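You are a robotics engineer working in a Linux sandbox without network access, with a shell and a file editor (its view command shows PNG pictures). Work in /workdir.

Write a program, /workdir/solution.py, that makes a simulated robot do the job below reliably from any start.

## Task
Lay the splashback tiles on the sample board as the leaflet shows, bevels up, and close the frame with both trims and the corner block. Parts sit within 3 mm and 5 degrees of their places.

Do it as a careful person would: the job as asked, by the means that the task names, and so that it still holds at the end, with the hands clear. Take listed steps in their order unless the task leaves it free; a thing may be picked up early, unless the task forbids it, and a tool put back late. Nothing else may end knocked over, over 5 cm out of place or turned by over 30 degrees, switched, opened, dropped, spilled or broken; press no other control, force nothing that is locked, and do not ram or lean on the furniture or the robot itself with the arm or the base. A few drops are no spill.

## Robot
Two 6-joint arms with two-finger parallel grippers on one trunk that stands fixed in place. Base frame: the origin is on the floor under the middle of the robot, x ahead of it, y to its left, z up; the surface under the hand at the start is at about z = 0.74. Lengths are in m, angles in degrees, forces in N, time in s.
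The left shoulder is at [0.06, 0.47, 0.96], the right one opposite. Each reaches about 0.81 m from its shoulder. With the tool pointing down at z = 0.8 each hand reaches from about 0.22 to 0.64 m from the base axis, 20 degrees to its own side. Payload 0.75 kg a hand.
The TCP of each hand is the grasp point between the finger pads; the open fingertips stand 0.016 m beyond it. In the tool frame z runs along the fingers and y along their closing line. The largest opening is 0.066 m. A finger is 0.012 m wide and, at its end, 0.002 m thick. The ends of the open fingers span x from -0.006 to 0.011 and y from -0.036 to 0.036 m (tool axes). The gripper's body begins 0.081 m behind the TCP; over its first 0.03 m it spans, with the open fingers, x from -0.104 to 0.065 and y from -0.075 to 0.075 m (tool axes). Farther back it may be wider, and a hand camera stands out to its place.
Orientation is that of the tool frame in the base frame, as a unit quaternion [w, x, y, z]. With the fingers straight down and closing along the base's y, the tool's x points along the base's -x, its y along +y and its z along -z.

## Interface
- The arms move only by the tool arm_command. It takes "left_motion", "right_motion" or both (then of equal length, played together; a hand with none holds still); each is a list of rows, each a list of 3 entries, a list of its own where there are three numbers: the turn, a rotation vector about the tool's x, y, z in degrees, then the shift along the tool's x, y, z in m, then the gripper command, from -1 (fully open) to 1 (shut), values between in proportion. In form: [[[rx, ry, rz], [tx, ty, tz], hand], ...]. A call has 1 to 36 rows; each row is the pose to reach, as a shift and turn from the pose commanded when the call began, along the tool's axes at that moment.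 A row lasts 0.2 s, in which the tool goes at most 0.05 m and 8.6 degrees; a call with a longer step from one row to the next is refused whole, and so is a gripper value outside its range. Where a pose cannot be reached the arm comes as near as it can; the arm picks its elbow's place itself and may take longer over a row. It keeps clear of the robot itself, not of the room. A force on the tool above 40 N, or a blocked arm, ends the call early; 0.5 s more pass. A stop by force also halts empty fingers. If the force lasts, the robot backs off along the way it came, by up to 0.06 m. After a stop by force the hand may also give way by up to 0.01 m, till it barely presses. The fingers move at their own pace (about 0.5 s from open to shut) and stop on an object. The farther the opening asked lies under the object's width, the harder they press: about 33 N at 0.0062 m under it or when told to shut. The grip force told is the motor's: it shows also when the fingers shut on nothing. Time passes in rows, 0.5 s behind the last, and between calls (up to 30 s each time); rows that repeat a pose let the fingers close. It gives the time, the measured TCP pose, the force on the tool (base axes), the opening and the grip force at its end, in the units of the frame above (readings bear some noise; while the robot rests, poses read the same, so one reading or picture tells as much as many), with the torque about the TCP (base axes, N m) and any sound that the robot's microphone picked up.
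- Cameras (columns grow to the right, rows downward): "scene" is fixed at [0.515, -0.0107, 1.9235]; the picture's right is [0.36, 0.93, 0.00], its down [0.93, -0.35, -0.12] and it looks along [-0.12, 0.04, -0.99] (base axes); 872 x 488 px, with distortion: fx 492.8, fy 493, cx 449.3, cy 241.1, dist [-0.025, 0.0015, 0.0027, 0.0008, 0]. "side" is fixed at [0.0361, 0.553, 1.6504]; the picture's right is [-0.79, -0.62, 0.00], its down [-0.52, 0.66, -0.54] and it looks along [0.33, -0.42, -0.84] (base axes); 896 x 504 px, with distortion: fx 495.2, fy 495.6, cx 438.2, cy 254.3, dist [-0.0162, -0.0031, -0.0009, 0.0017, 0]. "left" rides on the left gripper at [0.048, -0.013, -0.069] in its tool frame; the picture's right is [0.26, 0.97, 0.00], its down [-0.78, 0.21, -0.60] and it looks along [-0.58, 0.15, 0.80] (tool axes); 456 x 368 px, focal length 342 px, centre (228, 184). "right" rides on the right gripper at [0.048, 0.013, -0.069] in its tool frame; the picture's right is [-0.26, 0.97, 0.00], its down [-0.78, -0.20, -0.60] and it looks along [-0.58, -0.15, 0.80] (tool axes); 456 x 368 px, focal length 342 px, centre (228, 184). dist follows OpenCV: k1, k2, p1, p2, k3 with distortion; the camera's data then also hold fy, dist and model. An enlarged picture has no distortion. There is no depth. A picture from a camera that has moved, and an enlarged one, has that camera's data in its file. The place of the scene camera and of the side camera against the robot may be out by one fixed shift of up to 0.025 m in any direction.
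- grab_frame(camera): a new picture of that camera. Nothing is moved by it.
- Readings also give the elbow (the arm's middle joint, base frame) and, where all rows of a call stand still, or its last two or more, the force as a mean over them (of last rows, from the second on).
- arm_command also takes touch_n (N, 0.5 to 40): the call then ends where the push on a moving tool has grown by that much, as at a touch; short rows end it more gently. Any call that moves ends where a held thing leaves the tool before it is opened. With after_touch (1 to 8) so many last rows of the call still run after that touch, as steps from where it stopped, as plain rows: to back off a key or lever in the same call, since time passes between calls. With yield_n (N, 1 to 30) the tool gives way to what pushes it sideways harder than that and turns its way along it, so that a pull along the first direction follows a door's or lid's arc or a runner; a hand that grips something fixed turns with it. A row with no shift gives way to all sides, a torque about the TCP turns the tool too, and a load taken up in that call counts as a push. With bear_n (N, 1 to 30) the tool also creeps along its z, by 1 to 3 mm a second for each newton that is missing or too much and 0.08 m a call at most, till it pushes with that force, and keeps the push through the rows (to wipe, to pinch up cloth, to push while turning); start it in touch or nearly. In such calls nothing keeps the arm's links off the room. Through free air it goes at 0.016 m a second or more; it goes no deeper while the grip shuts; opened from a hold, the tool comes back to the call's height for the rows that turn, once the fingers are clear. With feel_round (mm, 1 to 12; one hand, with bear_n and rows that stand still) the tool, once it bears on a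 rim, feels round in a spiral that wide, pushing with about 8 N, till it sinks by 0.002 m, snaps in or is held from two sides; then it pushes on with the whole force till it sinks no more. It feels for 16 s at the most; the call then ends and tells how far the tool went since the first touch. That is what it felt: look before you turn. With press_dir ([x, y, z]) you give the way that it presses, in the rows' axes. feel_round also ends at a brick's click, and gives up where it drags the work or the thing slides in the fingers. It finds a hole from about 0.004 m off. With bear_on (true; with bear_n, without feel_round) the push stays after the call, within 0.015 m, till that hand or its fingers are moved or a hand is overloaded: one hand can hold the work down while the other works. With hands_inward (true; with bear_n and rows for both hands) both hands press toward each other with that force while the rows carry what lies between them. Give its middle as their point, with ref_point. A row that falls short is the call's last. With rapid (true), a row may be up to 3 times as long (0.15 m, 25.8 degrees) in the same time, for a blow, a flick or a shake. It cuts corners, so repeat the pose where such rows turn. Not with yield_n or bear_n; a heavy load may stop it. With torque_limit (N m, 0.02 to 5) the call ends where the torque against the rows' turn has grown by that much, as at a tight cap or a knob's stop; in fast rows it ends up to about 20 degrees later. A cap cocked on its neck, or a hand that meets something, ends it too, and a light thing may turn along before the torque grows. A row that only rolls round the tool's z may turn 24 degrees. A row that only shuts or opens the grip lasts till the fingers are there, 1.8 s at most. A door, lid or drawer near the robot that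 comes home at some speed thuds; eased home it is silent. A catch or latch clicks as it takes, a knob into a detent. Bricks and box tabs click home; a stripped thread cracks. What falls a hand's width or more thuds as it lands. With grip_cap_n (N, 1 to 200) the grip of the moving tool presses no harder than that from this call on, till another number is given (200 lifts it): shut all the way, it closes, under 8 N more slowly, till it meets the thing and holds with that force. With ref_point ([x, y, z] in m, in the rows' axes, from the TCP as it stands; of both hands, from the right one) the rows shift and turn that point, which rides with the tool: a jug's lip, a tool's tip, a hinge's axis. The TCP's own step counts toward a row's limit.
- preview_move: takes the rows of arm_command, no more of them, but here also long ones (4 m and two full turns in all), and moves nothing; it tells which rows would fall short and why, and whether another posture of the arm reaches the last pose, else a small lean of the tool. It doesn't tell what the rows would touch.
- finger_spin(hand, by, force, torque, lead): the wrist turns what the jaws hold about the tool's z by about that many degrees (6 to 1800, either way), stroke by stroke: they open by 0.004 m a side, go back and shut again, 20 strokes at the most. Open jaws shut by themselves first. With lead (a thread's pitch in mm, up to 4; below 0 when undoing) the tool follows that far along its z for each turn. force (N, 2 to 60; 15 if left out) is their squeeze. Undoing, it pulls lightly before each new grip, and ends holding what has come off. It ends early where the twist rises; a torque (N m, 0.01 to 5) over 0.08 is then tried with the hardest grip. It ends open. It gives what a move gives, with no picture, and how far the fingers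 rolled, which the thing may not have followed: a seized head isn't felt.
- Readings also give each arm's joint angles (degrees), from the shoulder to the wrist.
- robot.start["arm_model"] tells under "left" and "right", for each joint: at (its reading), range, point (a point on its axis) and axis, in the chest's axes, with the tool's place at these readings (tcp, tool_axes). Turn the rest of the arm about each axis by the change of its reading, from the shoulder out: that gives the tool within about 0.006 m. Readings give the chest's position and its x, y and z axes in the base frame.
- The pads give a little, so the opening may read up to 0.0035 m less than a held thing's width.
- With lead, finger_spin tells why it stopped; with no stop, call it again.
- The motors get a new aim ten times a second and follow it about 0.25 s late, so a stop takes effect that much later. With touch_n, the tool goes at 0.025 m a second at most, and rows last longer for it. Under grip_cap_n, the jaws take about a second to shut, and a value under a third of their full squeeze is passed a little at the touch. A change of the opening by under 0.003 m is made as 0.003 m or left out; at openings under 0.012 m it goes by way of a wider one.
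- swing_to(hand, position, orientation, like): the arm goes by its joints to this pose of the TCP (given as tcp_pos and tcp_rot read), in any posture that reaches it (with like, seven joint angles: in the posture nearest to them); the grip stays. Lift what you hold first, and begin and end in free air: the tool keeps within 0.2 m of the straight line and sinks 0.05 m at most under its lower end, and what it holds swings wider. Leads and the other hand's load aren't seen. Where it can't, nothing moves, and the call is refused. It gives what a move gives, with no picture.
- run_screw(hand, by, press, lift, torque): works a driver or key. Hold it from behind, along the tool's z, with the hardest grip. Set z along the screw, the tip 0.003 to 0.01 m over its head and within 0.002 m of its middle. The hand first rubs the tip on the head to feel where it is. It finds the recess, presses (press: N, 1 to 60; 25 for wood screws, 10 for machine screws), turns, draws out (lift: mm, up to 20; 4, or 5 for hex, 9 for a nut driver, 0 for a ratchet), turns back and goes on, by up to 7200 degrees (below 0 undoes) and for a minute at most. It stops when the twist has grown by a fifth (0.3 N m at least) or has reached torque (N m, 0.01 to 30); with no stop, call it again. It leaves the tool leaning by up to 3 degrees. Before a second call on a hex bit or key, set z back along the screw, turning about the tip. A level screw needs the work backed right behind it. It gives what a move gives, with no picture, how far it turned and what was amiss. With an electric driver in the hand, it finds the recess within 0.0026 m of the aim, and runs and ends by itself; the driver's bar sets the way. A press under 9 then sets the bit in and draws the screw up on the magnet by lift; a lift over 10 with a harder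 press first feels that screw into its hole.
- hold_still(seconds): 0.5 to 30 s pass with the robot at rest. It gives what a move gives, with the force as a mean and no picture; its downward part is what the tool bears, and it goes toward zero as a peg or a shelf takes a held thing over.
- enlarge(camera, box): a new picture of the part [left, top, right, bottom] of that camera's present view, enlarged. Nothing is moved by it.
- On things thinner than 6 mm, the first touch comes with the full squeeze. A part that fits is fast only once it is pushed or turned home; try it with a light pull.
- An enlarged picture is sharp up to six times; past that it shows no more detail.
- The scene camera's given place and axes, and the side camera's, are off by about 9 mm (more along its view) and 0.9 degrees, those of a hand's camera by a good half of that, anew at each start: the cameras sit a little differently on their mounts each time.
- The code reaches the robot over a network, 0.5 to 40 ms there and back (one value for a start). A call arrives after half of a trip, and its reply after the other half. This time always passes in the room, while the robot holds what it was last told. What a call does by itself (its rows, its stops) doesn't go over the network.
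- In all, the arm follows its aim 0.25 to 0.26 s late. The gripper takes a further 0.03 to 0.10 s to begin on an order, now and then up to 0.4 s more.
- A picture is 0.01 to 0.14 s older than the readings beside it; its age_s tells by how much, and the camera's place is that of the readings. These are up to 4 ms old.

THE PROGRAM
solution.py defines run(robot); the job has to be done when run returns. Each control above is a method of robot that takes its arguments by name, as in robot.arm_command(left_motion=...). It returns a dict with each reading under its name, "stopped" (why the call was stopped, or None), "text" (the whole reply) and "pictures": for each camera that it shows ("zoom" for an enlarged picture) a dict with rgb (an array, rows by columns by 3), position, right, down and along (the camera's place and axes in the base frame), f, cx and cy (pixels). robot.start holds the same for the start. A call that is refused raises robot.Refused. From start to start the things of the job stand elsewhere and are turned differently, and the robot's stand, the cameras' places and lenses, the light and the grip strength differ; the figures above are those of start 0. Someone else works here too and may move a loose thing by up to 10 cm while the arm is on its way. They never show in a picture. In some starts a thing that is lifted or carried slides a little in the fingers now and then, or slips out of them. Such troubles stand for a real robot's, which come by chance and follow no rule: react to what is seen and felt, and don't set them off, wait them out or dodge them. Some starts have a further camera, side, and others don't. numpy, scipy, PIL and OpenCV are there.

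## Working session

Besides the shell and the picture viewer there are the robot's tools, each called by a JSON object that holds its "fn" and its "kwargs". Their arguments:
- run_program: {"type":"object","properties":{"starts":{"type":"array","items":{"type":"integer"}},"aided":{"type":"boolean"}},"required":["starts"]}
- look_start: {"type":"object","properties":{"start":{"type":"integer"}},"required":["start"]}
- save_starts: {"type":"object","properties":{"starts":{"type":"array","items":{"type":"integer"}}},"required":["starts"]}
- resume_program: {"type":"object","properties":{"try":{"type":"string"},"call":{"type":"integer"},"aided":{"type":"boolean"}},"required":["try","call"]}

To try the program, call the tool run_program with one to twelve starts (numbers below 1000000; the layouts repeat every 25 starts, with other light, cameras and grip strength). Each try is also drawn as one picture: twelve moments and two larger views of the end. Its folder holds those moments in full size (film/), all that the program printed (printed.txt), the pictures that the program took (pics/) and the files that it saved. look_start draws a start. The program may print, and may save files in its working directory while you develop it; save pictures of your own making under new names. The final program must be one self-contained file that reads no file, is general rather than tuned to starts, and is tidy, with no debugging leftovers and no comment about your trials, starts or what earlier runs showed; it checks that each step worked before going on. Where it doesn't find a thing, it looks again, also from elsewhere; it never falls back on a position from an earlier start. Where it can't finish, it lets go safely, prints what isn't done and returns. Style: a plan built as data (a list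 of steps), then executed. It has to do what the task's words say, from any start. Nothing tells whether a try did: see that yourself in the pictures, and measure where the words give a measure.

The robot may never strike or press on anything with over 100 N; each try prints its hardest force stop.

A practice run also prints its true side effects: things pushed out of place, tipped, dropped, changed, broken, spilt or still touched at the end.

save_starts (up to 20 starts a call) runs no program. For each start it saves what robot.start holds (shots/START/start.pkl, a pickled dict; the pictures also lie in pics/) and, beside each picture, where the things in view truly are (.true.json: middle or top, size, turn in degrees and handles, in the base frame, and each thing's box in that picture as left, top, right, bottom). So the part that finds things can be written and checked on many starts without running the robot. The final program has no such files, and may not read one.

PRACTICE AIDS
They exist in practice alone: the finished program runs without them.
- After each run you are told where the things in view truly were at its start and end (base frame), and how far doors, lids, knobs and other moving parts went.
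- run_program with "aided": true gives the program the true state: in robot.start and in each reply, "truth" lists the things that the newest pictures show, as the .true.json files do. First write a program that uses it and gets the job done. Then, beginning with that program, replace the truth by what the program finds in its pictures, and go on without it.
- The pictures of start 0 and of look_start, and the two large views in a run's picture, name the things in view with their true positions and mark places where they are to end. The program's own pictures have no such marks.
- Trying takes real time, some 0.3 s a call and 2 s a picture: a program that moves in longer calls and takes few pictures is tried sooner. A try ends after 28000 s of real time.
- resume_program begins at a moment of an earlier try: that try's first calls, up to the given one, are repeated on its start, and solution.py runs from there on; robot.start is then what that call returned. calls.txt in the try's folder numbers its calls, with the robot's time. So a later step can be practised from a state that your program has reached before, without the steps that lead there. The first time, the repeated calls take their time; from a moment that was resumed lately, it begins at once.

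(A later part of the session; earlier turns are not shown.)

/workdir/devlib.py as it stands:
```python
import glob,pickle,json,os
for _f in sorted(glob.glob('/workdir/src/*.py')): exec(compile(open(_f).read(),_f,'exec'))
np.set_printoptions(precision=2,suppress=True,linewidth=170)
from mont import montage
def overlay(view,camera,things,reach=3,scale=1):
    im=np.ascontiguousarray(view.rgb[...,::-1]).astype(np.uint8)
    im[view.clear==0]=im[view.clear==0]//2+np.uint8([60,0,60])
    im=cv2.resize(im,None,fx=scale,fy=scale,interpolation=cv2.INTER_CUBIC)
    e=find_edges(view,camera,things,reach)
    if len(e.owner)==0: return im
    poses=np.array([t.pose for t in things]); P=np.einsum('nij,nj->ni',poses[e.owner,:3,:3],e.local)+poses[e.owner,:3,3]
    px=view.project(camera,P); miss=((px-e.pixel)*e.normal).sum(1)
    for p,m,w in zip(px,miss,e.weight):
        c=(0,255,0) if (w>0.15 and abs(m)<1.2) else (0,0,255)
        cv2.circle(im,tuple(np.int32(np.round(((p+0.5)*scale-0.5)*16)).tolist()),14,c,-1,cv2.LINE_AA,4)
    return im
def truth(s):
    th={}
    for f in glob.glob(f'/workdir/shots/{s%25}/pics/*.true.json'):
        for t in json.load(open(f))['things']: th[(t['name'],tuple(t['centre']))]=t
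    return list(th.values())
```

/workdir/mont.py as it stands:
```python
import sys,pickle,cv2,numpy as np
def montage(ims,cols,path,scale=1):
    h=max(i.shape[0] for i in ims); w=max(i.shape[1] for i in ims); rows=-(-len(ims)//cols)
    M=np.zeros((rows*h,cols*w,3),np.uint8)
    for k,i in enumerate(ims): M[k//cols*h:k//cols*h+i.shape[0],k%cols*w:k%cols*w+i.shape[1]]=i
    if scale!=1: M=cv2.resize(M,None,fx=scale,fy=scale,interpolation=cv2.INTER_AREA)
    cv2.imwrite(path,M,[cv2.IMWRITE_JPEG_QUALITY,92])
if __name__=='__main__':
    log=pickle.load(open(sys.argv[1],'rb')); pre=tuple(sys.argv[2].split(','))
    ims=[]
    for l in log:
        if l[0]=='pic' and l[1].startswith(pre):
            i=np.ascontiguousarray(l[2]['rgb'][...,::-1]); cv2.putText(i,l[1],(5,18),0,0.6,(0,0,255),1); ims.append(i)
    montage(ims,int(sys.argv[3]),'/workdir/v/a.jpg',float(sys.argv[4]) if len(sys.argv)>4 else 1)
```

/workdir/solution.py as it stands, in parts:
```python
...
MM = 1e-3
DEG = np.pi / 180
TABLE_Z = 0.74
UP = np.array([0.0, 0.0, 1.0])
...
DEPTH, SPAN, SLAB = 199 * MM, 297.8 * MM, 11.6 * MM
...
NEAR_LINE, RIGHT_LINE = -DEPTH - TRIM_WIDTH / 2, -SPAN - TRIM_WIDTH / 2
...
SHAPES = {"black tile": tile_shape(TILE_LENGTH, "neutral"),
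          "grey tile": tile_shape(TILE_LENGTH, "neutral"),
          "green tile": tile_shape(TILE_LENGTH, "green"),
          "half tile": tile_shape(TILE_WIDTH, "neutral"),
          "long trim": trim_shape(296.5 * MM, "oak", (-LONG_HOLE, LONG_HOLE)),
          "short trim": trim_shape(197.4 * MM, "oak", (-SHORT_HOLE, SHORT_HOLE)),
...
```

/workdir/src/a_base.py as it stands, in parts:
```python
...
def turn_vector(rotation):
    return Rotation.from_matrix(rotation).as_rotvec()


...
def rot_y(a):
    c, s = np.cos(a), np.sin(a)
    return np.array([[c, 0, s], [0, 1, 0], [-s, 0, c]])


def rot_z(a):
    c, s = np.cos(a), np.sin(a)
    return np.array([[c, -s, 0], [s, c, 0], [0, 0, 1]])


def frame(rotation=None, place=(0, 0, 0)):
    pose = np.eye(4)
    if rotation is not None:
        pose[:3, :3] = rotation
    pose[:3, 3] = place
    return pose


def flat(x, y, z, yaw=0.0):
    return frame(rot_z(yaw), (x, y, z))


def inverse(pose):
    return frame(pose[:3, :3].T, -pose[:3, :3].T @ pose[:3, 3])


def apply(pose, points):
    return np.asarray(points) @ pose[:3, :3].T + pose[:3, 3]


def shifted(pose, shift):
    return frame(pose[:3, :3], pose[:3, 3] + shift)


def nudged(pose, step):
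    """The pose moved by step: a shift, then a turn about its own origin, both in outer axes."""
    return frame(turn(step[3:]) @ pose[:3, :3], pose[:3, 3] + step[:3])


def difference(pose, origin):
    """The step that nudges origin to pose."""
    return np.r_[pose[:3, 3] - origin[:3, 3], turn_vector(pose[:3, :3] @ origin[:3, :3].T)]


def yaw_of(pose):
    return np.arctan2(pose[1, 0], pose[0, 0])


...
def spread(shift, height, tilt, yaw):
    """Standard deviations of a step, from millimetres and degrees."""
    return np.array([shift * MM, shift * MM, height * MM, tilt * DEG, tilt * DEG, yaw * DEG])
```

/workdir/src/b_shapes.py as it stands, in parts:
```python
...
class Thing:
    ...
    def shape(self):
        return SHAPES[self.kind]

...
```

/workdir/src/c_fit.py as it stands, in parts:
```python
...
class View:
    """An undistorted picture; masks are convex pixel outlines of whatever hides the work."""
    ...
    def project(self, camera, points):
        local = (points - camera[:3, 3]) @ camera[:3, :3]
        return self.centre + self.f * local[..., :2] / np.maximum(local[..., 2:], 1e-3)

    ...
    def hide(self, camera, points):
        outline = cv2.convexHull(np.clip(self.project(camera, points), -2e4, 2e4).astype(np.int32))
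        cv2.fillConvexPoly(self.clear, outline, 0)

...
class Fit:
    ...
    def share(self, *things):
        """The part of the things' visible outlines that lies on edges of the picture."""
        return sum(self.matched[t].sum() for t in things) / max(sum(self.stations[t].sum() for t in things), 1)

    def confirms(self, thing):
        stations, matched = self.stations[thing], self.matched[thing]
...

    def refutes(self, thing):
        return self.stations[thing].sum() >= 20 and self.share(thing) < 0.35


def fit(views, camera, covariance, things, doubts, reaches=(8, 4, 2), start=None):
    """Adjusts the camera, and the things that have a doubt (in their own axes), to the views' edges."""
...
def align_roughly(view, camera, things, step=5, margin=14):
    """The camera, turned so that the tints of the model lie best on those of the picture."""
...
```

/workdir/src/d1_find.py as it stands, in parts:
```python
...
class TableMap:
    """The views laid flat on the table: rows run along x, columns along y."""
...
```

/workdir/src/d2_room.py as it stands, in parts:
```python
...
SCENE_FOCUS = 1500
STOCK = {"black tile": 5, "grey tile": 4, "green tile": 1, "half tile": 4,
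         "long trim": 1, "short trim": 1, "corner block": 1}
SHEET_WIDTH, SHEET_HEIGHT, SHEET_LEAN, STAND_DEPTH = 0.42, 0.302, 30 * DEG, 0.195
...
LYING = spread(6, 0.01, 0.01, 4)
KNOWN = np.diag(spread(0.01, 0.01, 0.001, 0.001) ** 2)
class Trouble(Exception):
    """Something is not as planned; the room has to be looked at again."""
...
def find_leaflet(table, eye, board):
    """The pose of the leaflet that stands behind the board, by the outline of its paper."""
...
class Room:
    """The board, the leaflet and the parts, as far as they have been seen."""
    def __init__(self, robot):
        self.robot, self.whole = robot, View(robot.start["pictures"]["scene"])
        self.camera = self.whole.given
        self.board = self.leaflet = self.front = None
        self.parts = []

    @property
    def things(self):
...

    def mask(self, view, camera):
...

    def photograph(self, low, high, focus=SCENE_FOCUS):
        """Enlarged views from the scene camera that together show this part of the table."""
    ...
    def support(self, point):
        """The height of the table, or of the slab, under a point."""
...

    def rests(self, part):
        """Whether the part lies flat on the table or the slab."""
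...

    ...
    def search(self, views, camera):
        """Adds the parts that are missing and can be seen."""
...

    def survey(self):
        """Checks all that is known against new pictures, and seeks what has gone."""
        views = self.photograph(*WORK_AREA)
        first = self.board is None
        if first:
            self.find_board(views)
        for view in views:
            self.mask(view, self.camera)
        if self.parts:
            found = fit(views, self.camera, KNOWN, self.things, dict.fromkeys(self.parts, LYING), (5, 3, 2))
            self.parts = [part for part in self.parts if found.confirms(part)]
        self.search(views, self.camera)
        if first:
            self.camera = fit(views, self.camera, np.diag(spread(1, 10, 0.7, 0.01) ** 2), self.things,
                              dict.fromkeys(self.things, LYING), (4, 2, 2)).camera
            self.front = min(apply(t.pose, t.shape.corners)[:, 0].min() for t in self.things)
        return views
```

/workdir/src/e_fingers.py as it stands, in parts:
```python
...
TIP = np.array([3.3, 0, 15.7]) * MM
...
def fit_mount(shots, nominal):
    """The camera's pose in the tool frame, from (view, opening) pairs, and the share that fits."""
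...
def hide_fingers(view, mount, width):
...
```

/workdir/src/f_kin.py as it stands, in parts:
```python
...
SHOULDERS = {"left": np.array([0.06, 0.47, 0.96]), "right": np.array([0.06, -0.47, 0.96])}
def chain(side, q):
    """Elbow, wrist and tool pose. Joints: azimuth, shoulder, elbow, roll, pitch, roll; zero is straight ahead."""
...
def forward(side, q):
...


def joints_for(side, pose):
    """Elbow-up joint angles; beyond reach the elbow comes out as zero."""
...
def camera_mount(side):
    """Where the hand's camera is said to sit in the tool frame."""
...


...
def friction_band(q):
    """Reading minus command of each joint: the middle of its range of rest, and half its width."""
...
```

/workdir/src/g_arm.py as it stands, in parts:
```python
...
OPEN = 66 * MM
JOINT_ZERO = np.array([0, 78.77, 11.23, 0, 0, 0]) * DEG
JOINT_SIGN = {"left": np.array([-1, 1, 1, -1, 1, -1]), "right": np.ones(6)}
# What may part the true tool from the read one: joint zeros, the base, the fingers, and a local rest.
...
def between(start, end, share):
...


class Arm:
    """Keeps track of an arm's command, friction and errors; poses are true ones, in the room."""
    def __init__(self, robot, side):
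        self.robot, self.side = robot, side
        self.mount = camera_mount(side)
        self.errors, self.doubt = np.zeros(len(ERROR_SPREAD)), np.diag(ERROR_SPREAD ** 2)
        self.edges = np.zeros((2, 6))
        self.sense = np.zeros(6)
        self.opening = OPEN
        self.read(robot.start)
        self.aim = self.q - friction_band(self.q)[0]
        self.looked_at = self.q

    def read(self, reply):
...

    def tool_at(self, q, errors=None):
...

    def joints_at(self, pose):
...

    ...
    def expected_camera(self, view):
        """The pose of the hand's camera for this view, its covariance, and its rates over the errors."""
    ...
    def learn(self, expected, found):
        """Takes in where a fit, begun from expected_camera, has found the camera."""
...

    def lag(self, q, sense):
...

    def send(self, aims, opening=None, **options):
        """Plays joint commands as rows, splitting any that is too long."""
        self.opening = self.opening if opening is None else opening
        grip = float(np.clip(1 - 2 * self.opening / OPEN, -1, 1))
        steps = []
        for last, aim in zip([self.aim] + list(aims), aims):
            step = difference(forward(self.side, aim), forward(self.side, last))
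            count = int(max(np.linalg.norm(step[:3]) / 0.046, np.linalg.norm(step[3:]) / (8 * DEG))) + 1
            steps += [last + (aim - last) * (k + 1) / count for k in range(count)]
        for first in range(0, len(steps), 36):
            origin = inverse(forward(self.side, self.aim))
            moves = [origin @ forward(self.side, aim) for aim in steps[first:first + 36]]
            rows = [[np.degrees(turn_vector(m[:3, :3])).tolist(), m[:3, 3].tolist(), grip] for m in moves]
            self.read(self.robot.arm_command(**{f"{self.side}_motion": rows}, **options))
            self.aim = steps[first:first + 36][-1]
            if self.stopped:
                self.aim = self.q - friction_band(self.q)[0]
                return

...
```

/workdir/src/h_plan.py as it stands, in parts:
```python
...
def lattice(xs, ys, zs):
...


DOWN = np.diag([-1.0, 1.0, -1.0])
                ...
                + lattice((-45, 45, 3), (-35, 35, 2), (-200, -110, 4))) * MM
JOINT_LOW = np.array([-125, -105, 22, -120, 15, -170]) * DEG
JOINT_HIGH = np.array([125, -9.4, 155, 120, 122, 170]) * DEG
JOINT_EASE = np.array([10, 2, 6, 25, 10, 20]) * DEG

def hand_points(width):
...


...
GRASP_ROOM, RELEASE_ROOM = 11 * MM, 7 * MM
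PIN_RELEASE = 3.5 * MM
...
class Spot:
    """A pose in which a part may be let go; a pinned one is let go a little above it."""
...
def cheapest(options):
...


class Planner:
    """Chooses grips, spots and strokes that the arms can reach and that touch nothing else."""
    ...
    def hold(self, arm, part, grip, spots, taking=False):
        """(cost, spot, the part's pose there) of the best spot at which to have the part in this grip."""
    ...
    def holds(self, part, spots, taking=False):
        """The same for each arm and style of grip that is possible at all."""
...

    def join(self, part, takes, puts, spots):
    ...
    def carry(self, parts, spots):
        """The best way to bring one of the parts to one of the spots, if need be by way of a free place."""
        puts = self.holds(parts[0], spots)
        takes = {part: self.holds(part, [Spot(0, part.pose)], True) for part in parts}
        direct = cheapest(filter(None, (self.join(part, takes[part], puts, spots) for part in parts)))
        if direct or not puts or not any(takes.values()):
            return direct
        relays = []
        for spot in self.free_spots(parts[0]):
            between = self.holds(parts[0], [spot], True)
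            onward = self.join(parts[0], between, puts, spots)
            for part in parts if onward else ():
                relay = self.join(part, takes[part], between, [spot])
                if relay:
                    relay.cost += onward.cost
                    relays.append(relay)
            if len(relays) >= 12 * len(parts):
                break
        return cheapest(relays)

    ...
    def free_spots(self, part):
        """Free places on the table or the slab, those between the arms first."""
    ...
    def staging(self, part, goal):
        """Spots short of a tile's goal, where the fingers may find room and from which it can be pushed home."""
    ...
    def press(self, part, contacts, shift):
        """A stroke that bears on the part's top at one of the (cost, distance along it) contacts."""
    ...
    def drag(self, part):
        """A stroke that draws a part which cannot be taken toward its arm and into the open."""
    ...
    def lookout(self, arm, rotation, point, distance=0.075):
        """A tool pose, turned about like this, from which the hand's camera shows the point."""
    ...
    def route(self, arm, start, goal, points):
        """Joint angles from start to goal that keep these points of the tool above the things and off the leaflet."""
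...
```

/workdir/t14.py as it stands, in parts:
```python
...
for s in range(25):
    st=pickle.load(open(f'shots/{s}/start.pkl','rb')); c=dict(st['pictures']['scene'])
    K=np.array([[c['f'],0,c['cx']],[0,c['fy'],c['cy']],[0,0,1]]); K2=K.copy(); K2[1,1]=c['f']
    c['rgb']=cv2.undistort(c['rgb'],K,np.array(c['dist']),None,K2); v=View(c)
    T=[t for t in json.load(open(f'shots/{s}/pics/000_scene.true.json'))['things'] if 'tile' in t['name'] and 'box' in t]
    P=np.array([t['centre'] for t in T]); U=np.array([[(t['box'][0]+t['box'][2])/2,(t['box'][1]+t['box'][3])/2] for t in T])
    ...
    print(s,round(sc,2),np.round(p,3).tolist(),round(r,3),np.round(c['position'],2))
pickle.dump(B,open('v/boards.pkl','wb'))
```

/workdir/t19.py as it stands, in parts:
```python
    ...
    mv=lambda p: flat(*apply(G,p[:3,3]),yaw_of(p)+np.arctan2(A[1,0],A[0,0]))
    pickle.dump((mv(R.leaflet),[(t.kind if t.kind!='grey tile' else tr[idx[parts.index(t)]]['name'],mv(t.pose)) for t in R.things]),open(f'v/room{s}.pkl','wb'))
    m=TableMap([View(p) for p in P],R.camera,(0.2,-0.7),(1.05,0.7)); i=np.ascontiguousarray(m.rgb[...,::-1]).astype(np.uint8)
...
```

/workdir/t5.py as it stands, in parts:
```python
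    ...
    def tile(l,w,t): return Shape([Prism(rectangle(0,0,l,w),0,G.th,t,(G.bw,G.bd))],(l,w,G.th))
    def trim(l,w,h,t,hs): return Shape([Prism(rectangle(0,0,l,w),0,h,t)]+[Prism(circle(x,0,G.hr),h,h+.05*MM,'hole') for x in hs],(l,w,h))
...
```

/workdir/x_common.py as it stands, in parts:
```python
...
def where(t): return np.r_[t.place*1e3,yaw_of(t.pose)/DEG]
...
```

```bash
cd /workdir && python3 - <<'EOF'
p='src/g_arm.py'; s=open(p).read()
s=s.replace('''JOINT_SIGN =''','''JOINT_LOW = np.array([-125, -105, 23, -120, 15, -170]) * DEG
JOINT_HIGH = np.array([125, -9.4, 155, 120, 122, 170]) * DEG
JOINT_LEVER = np.array([0.6, 0.55, 0.35, 0.2, 0.2, 0.1])
JOINT_SIGN =''')
s=s.replace('''        self.opening = OPEN
''','''        self.opening = OPEN
        self.busy, self.calibrated = True, False
        self.load = self.grip = None
''')
s=s[:s.index("    def send(")]+'''    def send(self, aims, opening=None):
        """Plays joint commands as rows, splitting any that is too long."""
        self.opening = self.opening if opening is None else opening
        grip = float(np.clip(1 - 2 * self.opening / OPEN, -1, 1))
        steps = []
        for last, aim in zip([self.aim] + list(aims), aims):
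            step = difference(forward(self.side, aim), forward(self.side, last))
            count = int(max(np.linalg.norm(step[:3]) / 0.045, np.linalg.norm(step[3:]) / (7.8 * DEG))) + 1
            steps += [last + (aim - last) * (k + 1) / count for k in range(count)]
        for first in range(0, len(steps), 36):
            origin = inverse(forward(self.side, self.aim))
            moves = [origin @ forward(self.side, aim) for aim in steps[first:first + 36]]
            rows = [[np.degrees(turn_vector(m[:3, :3])).tolist(), m[:3, 3].tolist(), grip] for m in moves]
            self.read(self.robot.arm_command(**{f"{self.side}_motion": rows}))
            self.aim = steps[first:first + 36][-1]
            if self.stopped:
                self.aim, self.sense = self.q - friction_band(self.q)[0], np.zeros(6)
                raise Trouble(f"the {self.side} arm was stopped: {self.stopped}")

    def set_fingers(self, opening):
        self.send([self.aim] * 2, opening)

    def follow(self, path, opening=None, free=True):
        """Runs along a path of joint angles, with each command set beyond its joint's friction."""
        path, start = np.clip(path, JOINT_LOW - DEG, JOINT_HIGH + 0.6 * DEG), self.q
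        idle = np.abs(path - start).max(0) * JOINT_LEVER < 0.25 * MM
        aims, anchor = [], start
        for q in path:
            moved = np.abs(q - anchor) > 0.02 * DEG
            self.sense = np.where(moved, np.sign(q - anchor), self.sense) * ~idle
            anchor = np.where(moved, q, anchor)
            aims.append(q - self.lag(q, self.sense))
        self.send(aims, opening)
        if free:
            moved = (self.q - start) * self.sense > 0.3 * DEG
            surprise = np.clip(self.q - path[-1], -0.6 * DEG, 0.6 * DEG) * moved * 0.3
            self.edges += surprise * np.array([self.sense > 0, self.sense < 0])

    def line(self, start, end, speed):
        """Joint angles along a straight line, easing into its end."""
        step = difference(end, start)
        length = max(np.linalg.norm(step[:3]), np.linalg.norm(step[3:]) * 0.15)
        shares = 1 - (1 - np.linspace(0, 1, int(length / (speed * 0.2)) + 3)[1:]) ** 1.5
        return [self.joints_at(between(start, end, share)) for share in shares]

    def glide(self, pose, speed=0.06, **options):
        self.follow(self.line(self.tool, pose, speed), **options)

    def settle(self, pose, near_enough, tries=4):
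        """Adds to the commands what the joints still lack, until the tool is near enough."""
        goal = self.joints_at(pose)
        for _ in range(tries):
            if near_enough(self.tool):
                break
            lack = goal - self.q
            lack *= np.abs(lack) * JOINT_LEVER > 0.3 * MM
            sense = np.where(lack != 0, np.sign(lack), self.sense)
            aim = np.where(sense == self.sense, self.aim + lack, goal - self.lag(goal, sense))
            self.sense = sense
            self.send([aim])

    def swing(self, q):
        """Goes by the robot's own planning, after which the commanded pose is known exactly."""
        pose = forward(self.side, q)
        x, y, z, w = Rotation.from_matrix(pose[:3, :3]).as_quat()
        self.read(self.robot.swing_to(hand=self.side, position=pose[:3, 3].tolist(), orientation=[w, x, y, z]))
        self.aim, self.sense = q, np.zeros(6)
'''
open(p,'w').write(s)
p='src/h_plan.py'; s=open(p).read()
s=s.replace('''JOINT_LOW = np.array([-125, -105, 22, -120, 15, -170]) * DEG
JOINT_HIGH = np.array([125, -9.4, 155, 120, 122, 170]) * DEG
''','')
s=s.replace('''            between = self.holds(parts[0], [spot], True)
            onward = self.join(parts[0], between, puts, spots)''','''            midway = self.holds(parts[0], [spot], True)
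            onward = self.join(parts[0], midway, puts, spots)''').replace("takes[part], between, [spot])","takes[part], midway, [spot])")
open(p,'w').write(s)
p='src/d2_room.py'; s=open(p).read()
s=s.replace('''    def survey(self):''','''    def refine(self, part, covers):
        """Improves a held trim's place from a close view; covers are clouds of points that hide it."""
        corners = apply(part.pose, part.shape.corners)
        views = self.photograph(corners.min(0) - 0.015, corners.max(0) + 0.015, 1.4 * SCENE_FOCUS)
        for view, cover in itertools.product(views, covers):
            view.hide(self.camera, cover)
        twin = Thing(part.kind, part.pose)
        others = [thing for thing in self.things if thing is not part]
        for shift in (0, -6, 6, -12, 12):
            twin.pose = part.pose @ flat(shift * MM, 0, 0)
            found = fit(views, self.camera, KNOWN, others + [twin], {twin: spread(4, 0.3, 0.1, 1)}, (8, 4, 2, 2))
            if found.confirms(twin) and found.matched[twin][1] >= 6:
                part.pose = twin.pose
                return

    def survey(self):''')
open(p,'w').write(s)
EOF
cat > src/i_hands.py <<'EOF'


# ---------------------------------------------------------------- what the hands do

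NEARBY = spread(0.8, 0.01, 0.01, 0.8)
HELD = np.array([6 * MM, 1.5 * MM, 3 * MM, 1 * DEG, 4 * DEG, 1.5 * DEG])
ASKEW = spread(6, 5, 6, 5)
# Spin against the arm's heading, and tilt, of the views by which an arm learns its errors.
CALIBRATION = np.array([(0, 10), (70, 6), (140, -22), (-30, 25), (-85, 12)]) * DEG
PIN_SEARCH = np.array([(0, 0), (0, 0), (1.3, 0), (0, 1.3), (-1.3, 0), (0, -1.3), (0, 0)]) * MM


def park_joints(side):
    sign = np.sign(SHOULDERS[side][1])
    return joints_for(side, frame(rot_z(-sign * 90 * DEG) @ DOWN, (0.08, 0.2 * sign, 1.02)))


def level_miss(pose, goal, points):
    """How far, seen from above, the worst of these points lies from where the goal would have it."""
    return np.linalg.norm((apply(pose, points) - apply(goal, points))[:, :2], axis=1).max()


class Hands:
    """Moves one arm at a time while the other waits out of the scene camera's view."""

    def __init__(self, robot, room):
        self.robot, self.room = robot, room
        self.arms = [Arm(robot, side) for side in SHOULDERS]
        self.planner = Planner(room, self.arms)

    def outline(self, arm, opening=None):
        """Points of the hand and its load, in the tool frame."""
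        points = hand_points(arm.width if opening is None else opening)
        return points if arm.load is None else np.vstack([points, apply(inverse(arm.grip), arm.load.shape.corners)])

    def hoisted(self, pose, points):
        return shifted(pose, UP * max(self.room.ceiling - apply(pose, points)[:, 2].min(), 0))

    def travel(self, arm, pose, opening=None):
        """Rises clear of all things and goes to the pose, or to above it where it lies lower."""
        for other in self.arms:
            if other is not arm:
                self.park(other)
        arm.busy, points = True, np.vstack([self.outline(arm), self.outline(arm, opening)])
        start = self.hoisted(arm.tool, points)
        rise = arm.line(arm.tool, start, 0.08) if start[2, 3] > arm.tool[2, 3] + 6 * MM else []
        if rise and opening not in (None, arm.opening):
            arm.follow(rise)
            rise = []
        goal = arm.joints_at(self.hoisted(pose, points))
        arm.follow(rise + self.planner.route(arm, arm.joints_at(start), goal, points), opening)

    def park(self, arm):
        if arm.busy:
            arm.busy = False
            if arm.calibrated:
                self.travel(arm, arm.tool_at(park_joints(arm.side)), OPEN)
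            arm.swing(park_joints(arm.side))
            arm.busy = False

    def picture(self, arm):
        return View(self.robot.grab_frame(camera=arm.side)["pictures"][arm.side])

    def look(self, arm, part=None, guesses=(), rough=False):
        """Corrects the arm's errors from its camera; finds the part from the best (pose, doubt) guess."""
        view = self.picture(arm)
        hide_fingers(view, arm.mount, arm.width)
        expected = camera, covariance, _ = arm.expected_camera(view)
        start = align_roughly(view, camera, self.room.things) if rough else camera
        self.room.mask(view, start)
        results = []
        for pose, doubt in guesses or [(None, None)]:
            others = [Thing(t.kind, t.pose) for t in self.room.things if t is not part]
            twins = [Thing(part.kind, pose)] if part else []
            doubts = {**dict.fromkeys(others[1:], NEARBY), **dict.fromkeys(twins, doubt)}
            found = fit([view], camera, covariance, others + twins, doubts,
                        (20, 12, 8, 4, 2, 2) if rough else (14, 8, 4, 2, 2), start)
            if all(map(found.confirms, twins)):
                results.append((found, others, twins))
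                if found.share(*twins) > 0.8:
                    break
        if not results:
            raise Trouble(f"the {part.kind} is not where it should be")
        found, others, twins = max(results, key=lambda result: sum(result[0].matched[t].sum() for t in result[2]))
        present = [thing for thing in others if not found.refutes(thing)]
        if found.share(*present, *twins) < 0.6:
            return False
        self.room.stale |= len(present) < len(others)
        arm.learn(expected, found)
        if part:
            part.pose = arm.tool @ arm.mount @ inverse(found.camera) @ twins[0].pose if part is arm.load \
                else twins[0].pose
        return True

    def inspect(self, arm, part, rotation, *earlier):
        """Finds a lying part from close by, starting from its pose and from any earlier ones."""
        self.travel(arm, self.planner.lookout(arm, rotation, part.place), OPEN)
        steps = [flat(x * MM, y * MM, 0) for x, y in ((6, 0), (-6, 0), (0, 6), (0, -6))]
        guesses = [(pose, LYING) for pose in (part.pose, *earlier, *(part.pose @ step for step in steps))]
        guesses.insert(1 if self.room.rests(part) else 0, (part.pose, ASKEW))
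        if not self.look(arm, part, guesses):
            raise Trouble(f"the {arm.side} camera does not show what it should")

    def calibrate(self, arm):
        """Finds the camera's place on the hand, then the arm's errors from views of known things."""
        shoulder, board = SHOULDERS[arm.side], self.room.board.pose
        corner = apply(board, np.clip(apply(inverse(board), shoulder), (-0.17, -0.27, 0), (-0.03, -0.03, 0)))
        sights = sorted((p.place for p in self.room.parts), key=lambda p: np.linalg.norm(p - (corner + shoulder) / 2))
        fitting = learnt = 0
        for (spin, tilt), sight in zip(itertools.cycle(CALIBRATION), [corner] * 2 + sights[:2] + [corner] + sights):
            rotation = rot_z(np.arctan2(*(sight - shoulder)[1::-1]) + spin) @ rot_y(-tilt) @ DOWN
            self.travel(arm, self.planner.lookout(arm, rotation, sight, 0.12 if learnt else 0.2), OPEN)
            if fitting < 0.7:
                shots = []
                for opening in (OPEN / 2, OPEN):
                    arm.set_fingers(opening)
                    shots.append((self.picture(arm), arm.width))
                arm.mount, fitting = fit_mount(shots, camera_mount(arm.side))
            learnt += fitting >= 0.7 and self.look(arm, rough=True)
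            if learnt == len(CALIBRATION):
                arm.calibrated = True
                return
        raise Trouble(f"the {arm.side} arm cannot be calibrated")

    def check_load(self, arm):
        if not -5 * MM < arm.width - arm.load.shape.size[1] < 2 * MM:
            raise Trouble(f"the {arm.load.kind} is not held")

    def take(self, arm, part, grip):
        width, tool = part.shape.size[1], part.pose @ grip
        self.travel(arm, tool, width + GRASP_ROOM)
        arm.settle(shifted(tool, UP * (arm.tool - tool)[2, 3]), lambda pose: level_miss(pose, tool, [TIP]) < 2.5 * MM)
        arm.glide(tool)
        arm.settle(tool, lambda pose: abs(pose - tool)[2, 3] < 1.2 * MM, 2)
        if (arm.tool - tool)[2, 3] > 3 * MM:
            raise Trouble(f"the fingers do not get down round the {part.kind}")
        arm.set_fingers(width - 9 * MM)
        arm.load, arm.grip = part, shifted(grip, (inverse(part.pose) @ arm.tool - grip)[:3, 3] * np.abs(grip[:3, :3] @ (1, 0, 1)).clip(0, 1).round())
        self.check_load(arm)

    def look_at_load(self, arm):
        """Finds how the load lies in the fingers; a trim's holes are out of the hand camera's sight."""
        part, held = arm.load, arm.tool @ inverse(arm.grip)
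        self.check_load(arm)
        along = arm.tool[:3, 1] @ held[:3, :3] @ rot_z(90 * DEG) @ held[:3, :3].T
        doubt = HELD if abs(along @ held[:3, 0]) > 0.7 else HELD[[1, 0, 2, 4, 3, 5]]
        self.look(arm, part, [(shifted(held, along * slide * MM), doubt) for slide in (0, -6, 6, -12, 12)])
        if len(part.shape.holes) > 1:
            elbow, wrist, _ = chain(arm.side, arm.q + arm.errors[:6])
            forearm = [p + arm.errors[6:9] + c for p in (elbow, wrist) for c in lattice(*[(-0.05, 0.05, 2)] * 3)]
            self.room.refine(part, [apply(arm.tool, hand_points(arm.width)), np.array(forearm)])
        arm.grip = inverse(part.pose) @ arm.tool

    def put(self, arm, spots):
        """Lets the load down on one of the spots, and goes only where it feels nothing in between."""
        part = arm.load

        def choose():
            _, spot, pose = self.planner.hold(arm, part, arm.grip, spots)
            if spot is None:
                raise Trouble(f"the {part.kind} cannot be set down as it is held")
            return spot, pose

        self.travel(arm, choose()[1] @ arm.grip)
        self.look_at_load(arm)
        for offset in PIN_SEARCH:
            spot, pose = choose()
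            if level_miss(part.pose, pose, part.shape.corners) > 0.02:
                self.travel(arm, pose @ arm.grip)
                self.look_at_load(arm)
            hover = shifted(pose, np.r_[offset * spot.pinned, 15.5 * MM])
            marks = [(x, 0, 0) for x in part.shape.holes] or part.shape.corners
            arm.glide(hover @ arm.grip)
            if spot.pinned:
                self.look_at_load(arm)
            arm.settle(hover @ arm.grip, lambda tool: level_miss(tool @ inverse(arm.grip), hover, marks)
                       < (0.7 if spot.pinned else 1.5) * MM, 6)
            height = (arm.tool @ inverse(arm.grip) - pose)[2, 3]
            arm.glide(shifted(arm.tool, -UP * (height + (2 * MM if not spot.pinned else -PIN_RELEASE))), 0.03, free=False)
            part.pose = arm.tool @ inverse(arm.grip)
            if spot.pinned:
                self.look_at_load(arm)
            if apply(part.pose, marks)[:, 2].max() - pose[2, 3] < (9 if spot.pinned else 4.5) * MM:
                arm.set_fingers(part.shape.size[1] + RELEASE_ROOM)
                arm.load, part.pose = None, pose if spot.pinned else flat(*part.place[:2], pose[2, 3], yaw_of(part.pose))
                return self.inspect(arm, part, arm.tool[:3, :3])
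            self.travel(arm, arm.tool)
            self.look_at_load(arm)
        raise Trouble(f"the {part.kind} does not go down")

    def carry(self, plan):
        arm, part, planned = plan.arm, plan.part, plan.part.pose
        self.inspect(arm, part, (part.pose @ plan.grip)[:3, :3])
        if level_miss(part.pose, planned, part.shape.corners) < 4 * MM:
            self.take(arm, part, plan.grip)
            self.put(arm, plan.spots)

    def push(self, tile, stroke, ahead, expected):
        """Pushes a tile by its side, stopping short at first because the joints move in jerks."""
        arm, start, end = stroke.arm, stroke.start, shifted(stroke.start, stroke.shift)
        self.travel(arm, start, 0.0)
        arm.settle(shifted(start, UP * (arm.tool - start)[2, 3]), lambda pose: level_miss(pose, start, [TIP]) < 2 * MM)
        arm.glide(start)
        arm.settle(start, lambda pose: np.linalg.norm(apply(pose, TIP) - apply(start, TIP)) < 1.5 * MM, 2)
        if (arm.tool - start)[2, 3] > 3.5 * MM:
            raise Trouble(f"the fingers do not get down beside the {tile.kind}")
        arm.glide(shifted(end, -ahead * 0.8 * MM), 0.025, free=False)
        arm.settle(end, lambda pose: (apply(end, TIP) - apply(pose, TIP)) @ ahead < 0.35 * MM, 3)
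        arm.glide(shifted(arm.tool, UP * 0.03 - ahead * 3 * MM), 0.08)
        earlier, tile.pose = tile.pose, expected
        self.inspect(arm, tile, start[:3, :3], between(earlier, expected, 0.5), earlier)

    def bear_on(self, stroke):
        """Presses the shut fingertips on a part's top, and draws them along if the stroke says so."""
        arm, start = stroke.arm, stroke.start
        self.travel(arm, start, 0.0)
        arm.settle(shifted(start, UP * (arm.tool - start)[2, 3]), lambda pose: level_miss(pose, start, [TIP]) < 2 * MM)
        arm.glide(shifted(start, UP * 2 * MM))
        pressed, end = shifted(start, stroke.shift * UP), shifted(start, stroke.shift)
        arm.follow(arm.line(arm.tool, pressed, 0.04) + arm.line(pressed, end, 0.035), free=False)
        height = (arm.tool - start)[2, 3]
        arm.glide(shifted(arm.tool, UP * 0.03), 0.05)
        return height
EOF
cat > src/j_job.py <<'EOF'


# ---------------------------------------------------------------- the plan

PITCH = 49.5 * MM
# Tiles are aimed a little toward the fixed trims, which leaves the loose trims room.
SNUG = np.array([1.2, 0.7]) * MM


@dataclass(frozen=True)
class Slot:
    """A part's place in the board's frame."""
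    kind: str
    x: float
    y: float
    yaw: float
    where: str

    def __str__(self):
        return f"the {self.kind} {self.where}"


@dataclass(frozen=True)
class Step:
    action: str
    slots: tuple = ()
    aside: float = 0.0


def tile_row(number, *kinds):
    """The slots of a row, from left to right; rows count from the far trim."""
    slots, left = [], 3 * PITCH - SPAN / 2
    for kind in kinds:
        length = PITCH if kind == "half tile" else 2 * PITCH
        slots.append(Slot(kind, (2.5 - number) * PITCH - DEPTH / 2, left - length / 2, 90 * DEG,
                          f"in row {number}, place {len(slots) + 1}"))
        left -= length
    return tuple(slots)


ROWS = (tile_row(1, "black tile", "black tile", "black tile"),
        tile_row(2, "half tile", "grey tile", "grey tile", "half tile"),
        tile_row(3, "black tile", "green tile", "black tile"),
        tile_row(4, "half tile", "grey tile", "grey tile", "half tile"))
FRAME = (Slot("corner block", NEAR_LINE, RIGHT_LINE, 0.0, "on the corner pin"),
         Slot("long trim", NEAR_LINE, -SPAN / 2, 90 * DEG, "on the near pins"),
         Slot("short trim", -DEPTH / 2, RIGHT_LINE, 0.0, "on the right pins"))
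SLOTS = sum(ROWS, ()) + FRAME

# The pins leave no room to bring the last row's right half tile in last: it goes in early and a
# little aside, and the check of the row pushes it home.
PLAN = [Step("prepare"),
        *(step for row in ROWS[:3] for step in (*(Step("lay", (slot,)) for slot in row), Step("check", row))),
        Step("lay", ROWS[3][:1]),
        Step("lay", ROWS[3][3:], aside=-3.7 * MM),
        Step("lay", ROWS[3][1:2]),
        Step("lay", ROWS[3][2:3]),
        Step("check", sum(ROWS, ())),
        *(Step("pin", (slot,)) for slot in FRAME),
        Step("check", SLOTS)]


# ---------------------------------------------------------------- doing it

class Job:
    """Each action works from what the room is known to hold, so it can be begun again after trouble."""

    def __init__(self, robot):
        self.room = Room(robot)
        self.hands = Hands(robot, self.room)
        self.planner = self.hands.planner

    def place(self, slot, offset=(0, 0)):
        return self.room.board.pose @ flat(slot.x + offset[0], slot.y + offset[1], SLAB, slot.yaw)

    def misfit(self, part, pose):
        """How far each corner lies from where this pose would have it, in the board's axes."""
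        pose = min((pose @ turned for turned in part.shape.turns), key=lambda p: -p[:3, 0] @ part.pose[:3, 0])
        return (apply(part.pose, part.shape.corners) - apply(pose, part.shape.corners)) @ self.room.board.pose[:3, :3]

    def fills(self, part, slot, tolerance):
        misfit = self.misfit(part, self.place(slot))
        return part.kind == slot.kind and np.linalg.norm(misfit.mean(0)) < tolerance and np.abs(misfit).max() < 7 * MM

    def unfinished(self, slots):
        return [slot for slot in slots if not any(self.fills(part, slot, 3 * MM) for part in self.room.parts)]

    def survey(self):
        for arm in self.hands.arms:
            self.hands.park(arm)
        self.room.survey()

    def candidates(self, slot):
        """The parts that are free to go into the slot, the nearest first."""
        def free():
            return [part for part in self.room.parts if part.kind == slot.kind
                    and not any(self.fills(part, other, 6 * MM) for other in SLOTS if other != slot)]

        if self.room.stale or not free():
            self.survey()
        if not free():
            raise Trouble(f"no {slot.kind} is seen")
        parts = sorted(free(), key=lambda part: np.linalg.norm(part.place - self.place(slot)[:3, 3]))
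        return parts[:1] if self.room.support(parts[0].place) > TABLE_Z else parts

    def fetch(self, parts, spots):
        """Carries one of the parts on its way, or drags one to where it can be taken."""
        carry = self.planner.carry(parts, spots)
        if carry:
            return self.hands.carry(carry)
        strokes = {part: self.planner.drag(part) for part in parts}
        stroke = cheapest(filter(None, strokes.values()))
        if stroke is None:
            raise Trouble(f"no {parts[0].kind} can be reached")
        part = next(part for part in parts if strokes[part] is stroke)
        self.hands.inspect(stroke.arm, part, stroke.start[:3, :3])
        self.hands.bear_on(self.planner.drag(part) or stroke)
        self.room.stale = True

    def prepare(self, step):
        self.survey()
        for arm in self.hands.arms[::-1]:
            if not arm.calibrated:
                self.hands.calibrate(arm)

    def lay(self, step):
        """Brings a tile near its slot and pushes it home; tells whether anything had to be moved."""
        slot, = step.slots
        goal, nudges = self.place(slot, SNUG + (0, step.aside)), 0
        for moves in range(20):
            tile, *_ = tiles = self.candidates(slot)
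            misfit = self.misfit(tile, goal) / MM
            off = np.abs(misfit.mean(0)[:2])
            near = np.abs(misfit).max() < 4.5 and self.room.rests(tile)
            if near and (nudges == 4 or (misfit[:, :2] > (-1.6, -1.1)).all() and misfit[:, 1].max() < 1.7):
                return moves > 0
            push = self.planner.push(tile, goal, 0.4 * MM * nudges) if off.min() < 15 and off.max() < 115 else None
            if push:
                self.hands.push(tile, *push)
                nudges += near
            elif near:
                return moves > 0
            else:
                self.fetch(tiles, self.planner.staging(tile, goal))
        raise Trouble(f"{slot} does not go home")

    def pin(self, step):
        """Sets a trim or the block on its pins and presses it down."""
        slot, = step.slots
        goal = self.place(slot)
        for moves in range(10):
            part, = self.candidates(slot)
            misfit = self.misfit(part, goal)
            if np.abs(misfit[:, :2]).max() > 2.5 * MM or misfit[:, 2].max() > 10 * MM:
                self.fetch([part], [Spot(0, goal, pinned=True)])
            elif moves or misfit[:, 2].max() > 1.5 * MM:
                for hole in part.shape.holes:
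                    stroke = self.planner.press(part, [(1 - share, share * hole) for share in (0.85, 0.6, 0.3, 0)], 0)
                    if stroke is None:
                        raise Trouble(f"{slot} cannot be pressed")
                    self.hands.bear_on(stroke)
                self.hands.inspect(stroke.arm, part, stroke.start[:3, :3])
                if self.fills(part, slot, 2 * MM):
                    return True
            else:
                return False
        raise Trouble(f"{slot} does not go down")

    def check(self, step):
        """Looks at these slots from above and puts right what is amiss."""
        for _ in range(3):
            self.survey()
            if not any([(self.pin if slot in FRAME else self.lay)(Step("", (slot,))) for slot in step.slots]):
                break

    def let_go(self):
        """Sets down whatever is still held, on a free place if it can, and takes the hands away."""
        for arm in self.hands.arms:
            if arm.busy and arm.calibrated:
                try:
                    self.hands.travel(arm, arm.tool)
                    arm.swing(arm.aim)
                    if arm.load:
                        self.hands.check_load(arm)
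                        self.hands.put(arm, list(itertools.islice(self.planner.free_spots(arm.load), 60)))
                except Trouble as trouble:
                    print(f"While letting go: {trouble}.")
                arm.load = None
            self.hands.park(arm)
        self.room.stale = True

    def do(self, step):
        """Does a step, beginning it again from a new look after trouble; tells whether that worked."""
        for _ in range(6):
            try:
                getattr(self, step.action)(step)
                return True
            except Trouble as trouble:
                print(f"Trouble: {trouble}.")
                self.let_go()
        return False


def run(robot):
    job = Job(robot)
    all(job.do(step) for step in PLAN)
    job.let_go()
    left = job.unfinished(SLOTS) if job.room.board else SLOTS
    print("Not done: " + "; ".join(map(str, left)) + "." if left else "All tiles are laid and the frame is closed.")
EOF
python3 - <<'EOF'
p='/workdir/src/d2_room.py'; s=open(p).read()
s=s.replace("        self.parts = []\n","        self.parts, self.stale = [], True\n")
s=s.replace("        first = self.board is None\n","        first, self.stale = self.board is None, False\n")
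open(p,'w').write(s)
EOF
cat > t22.py <<'EOF'
# worlds for layouts without zoom data
from devlib import *
B=pickle.load(open('v/boards.pkl','rb'))
for s in range(25):
    if os.path.exists(f'v/room{s}.pkl') and (s<13 or s==22): continue
    st=pickle.load(open(f'shots/{s}/start.pkl','rb')); c=dict(st['pictures']['scene'])
    K=np.array([[c['f'],0,c['cx']],[0,c['fy'],c['cy']],[0,0,1]]); K2=K.copy(); K2[1,1]=c['f']
    c['rgb']=cv2.undistort(c['rgb'],K,np.array(c['dist']),None,K2); v=View(c)
    T=[t for t in json.load(open(f'shots/{s}/pics/000_scene.true.json'))['things'] if 'tile' in t['name'] and 'box' in t]
    P=np.array([t['centre'] for t in T]); U=np.array([[(t['box'][0]+t['box'][2])/2,(t['box'][1]+t['box'][3])/2] for t in T])
    from scipy.optimize import least_squares
    r=least_squares(lambda d:np.r_[(v.project(nudged(v.given,d),P)-U).ravel(),d/spread(15,15,1,1)],np.zeros(6),loss='soft_l1'); cam=nudged(v.given,r.x)
    b=np.round(B[s]/0.005)*0.005; b=(0.515+np.round((B[s][0]-0.515)/0.05)*0.05,np.round(B[s][1]/0.05)*0.05); board=Thing('board',flat(*b,TABLE_Z))
    m=TableMap([v],cam,(0.17,-0.72),(1.15,0.68)); leaf=find_leaflet(m,cam[:3,3],board)
    th=[('board',board.pose)]+[(t['name'].replace('grey half','half').replace('oak ',''),flat(*t['centre'][:2],TABLE_Z,t['yaw']*DEG)) for t in truth(s) if 'tile' in t['name'] or 'trim' in t['name']]
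    m=TableMap([v],cam,(0.2,-0.62),(0.82,0.)); sc,x,y,yaw=m.search('brass',SHAPES['corner block'].size,[0,.5,1.])[0]
    th.append(('corner block',flat(x,y,TABLE_Z,yaw))); print(s,b,len(th),leaf[:2,3].round(3),round(yaw_of(leaf)/DEG),round(sc,2),round(x,3),round(y,3))
    pickle.dump((leaf,th),open(f'v/room{s}.pkl','wb'))
EOF
python3 t22.py; python3 -c "
from devlib import *
print(truth(13)[0]); 
for s in (0,5):
    l,th=pickle.load(open(f'v/room{s}.pkl','rb')); print([(k,round(yaw_of(p)/DEG)) for k,p in th][:5], th[0][1][:2,3]*1e3)
"
```

```text
13 (np.float64(0.5650000000000001), np.float64(0.25)) 18 [0.66 0.12] -12 0.67 0.249 -0.297
14 (np.float64(0.5650000000000001), np.float64(0.2)) 18 [0.69 0.02] 0 0.53 0.383 -0.605
15 (np.float64(0.615), np.float64(0.1)) 18 [ 0.7  -0.02] -1 0.75 0.437 -0.309
16 (np.float64(0.615), np.float64(0.0)) 18 [ 0.7  -0.18] 5 0.2 0.819 -0.101
17 (np.float64(0.5650000000000001), np.float64(0.1)) 18 [ 0.64 -0.05] 2 0.74 0.483 -0.379
18 (np.float64(0.5650000000000001), np.float64(0.15000000000000002)) 18 [ 0.66 -0.03] 14 0.7 0.581 -0.377
19 (np.float64(0.615), np.float64(0.1)) 18 [ 0.71 -0.1 ] 5 0.71 0.299 -0.423
20 (np.float64(0.5650000000000001), np.float64(0.35000000000000003)) 18 [0.63 0.14] 5 0.43 0.395 -0.455
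21 (np.float64(0.665), np.float64(0.15000000000000002)) 18 [ 0.75 -0.04] -4 0.77 0.489 -0.431
23 (np.float64(0.5650000000000001), np.float64(0.1)) 18 [ 0.64 -0.04] -10 0.8 0.407 -0.487
24 (np.float64(0.5650000000000001), np.float64(0.1)) 18 [ 0.62 -0.06] -1 0.73 0.383 -0.381
{'name': 'black tile', 'centre': [0.294, 0.477, 0.745], 'size': [0.098, 0.049, 0.01], 'yaw': 172.0, 'tilt': 0, 'foot_top_z': [0.74, 0.75]}
[('board', 0), ('grey tile', 81), ('grey tile', 96), ('black tile', 28), ('black tile', 167)] [614.69  98.86]
[('board', 0), ('black tile', 95), ('black tile', 93), ('black tile', 10), ('grey tile', 82)] [564.32  99.27]
```

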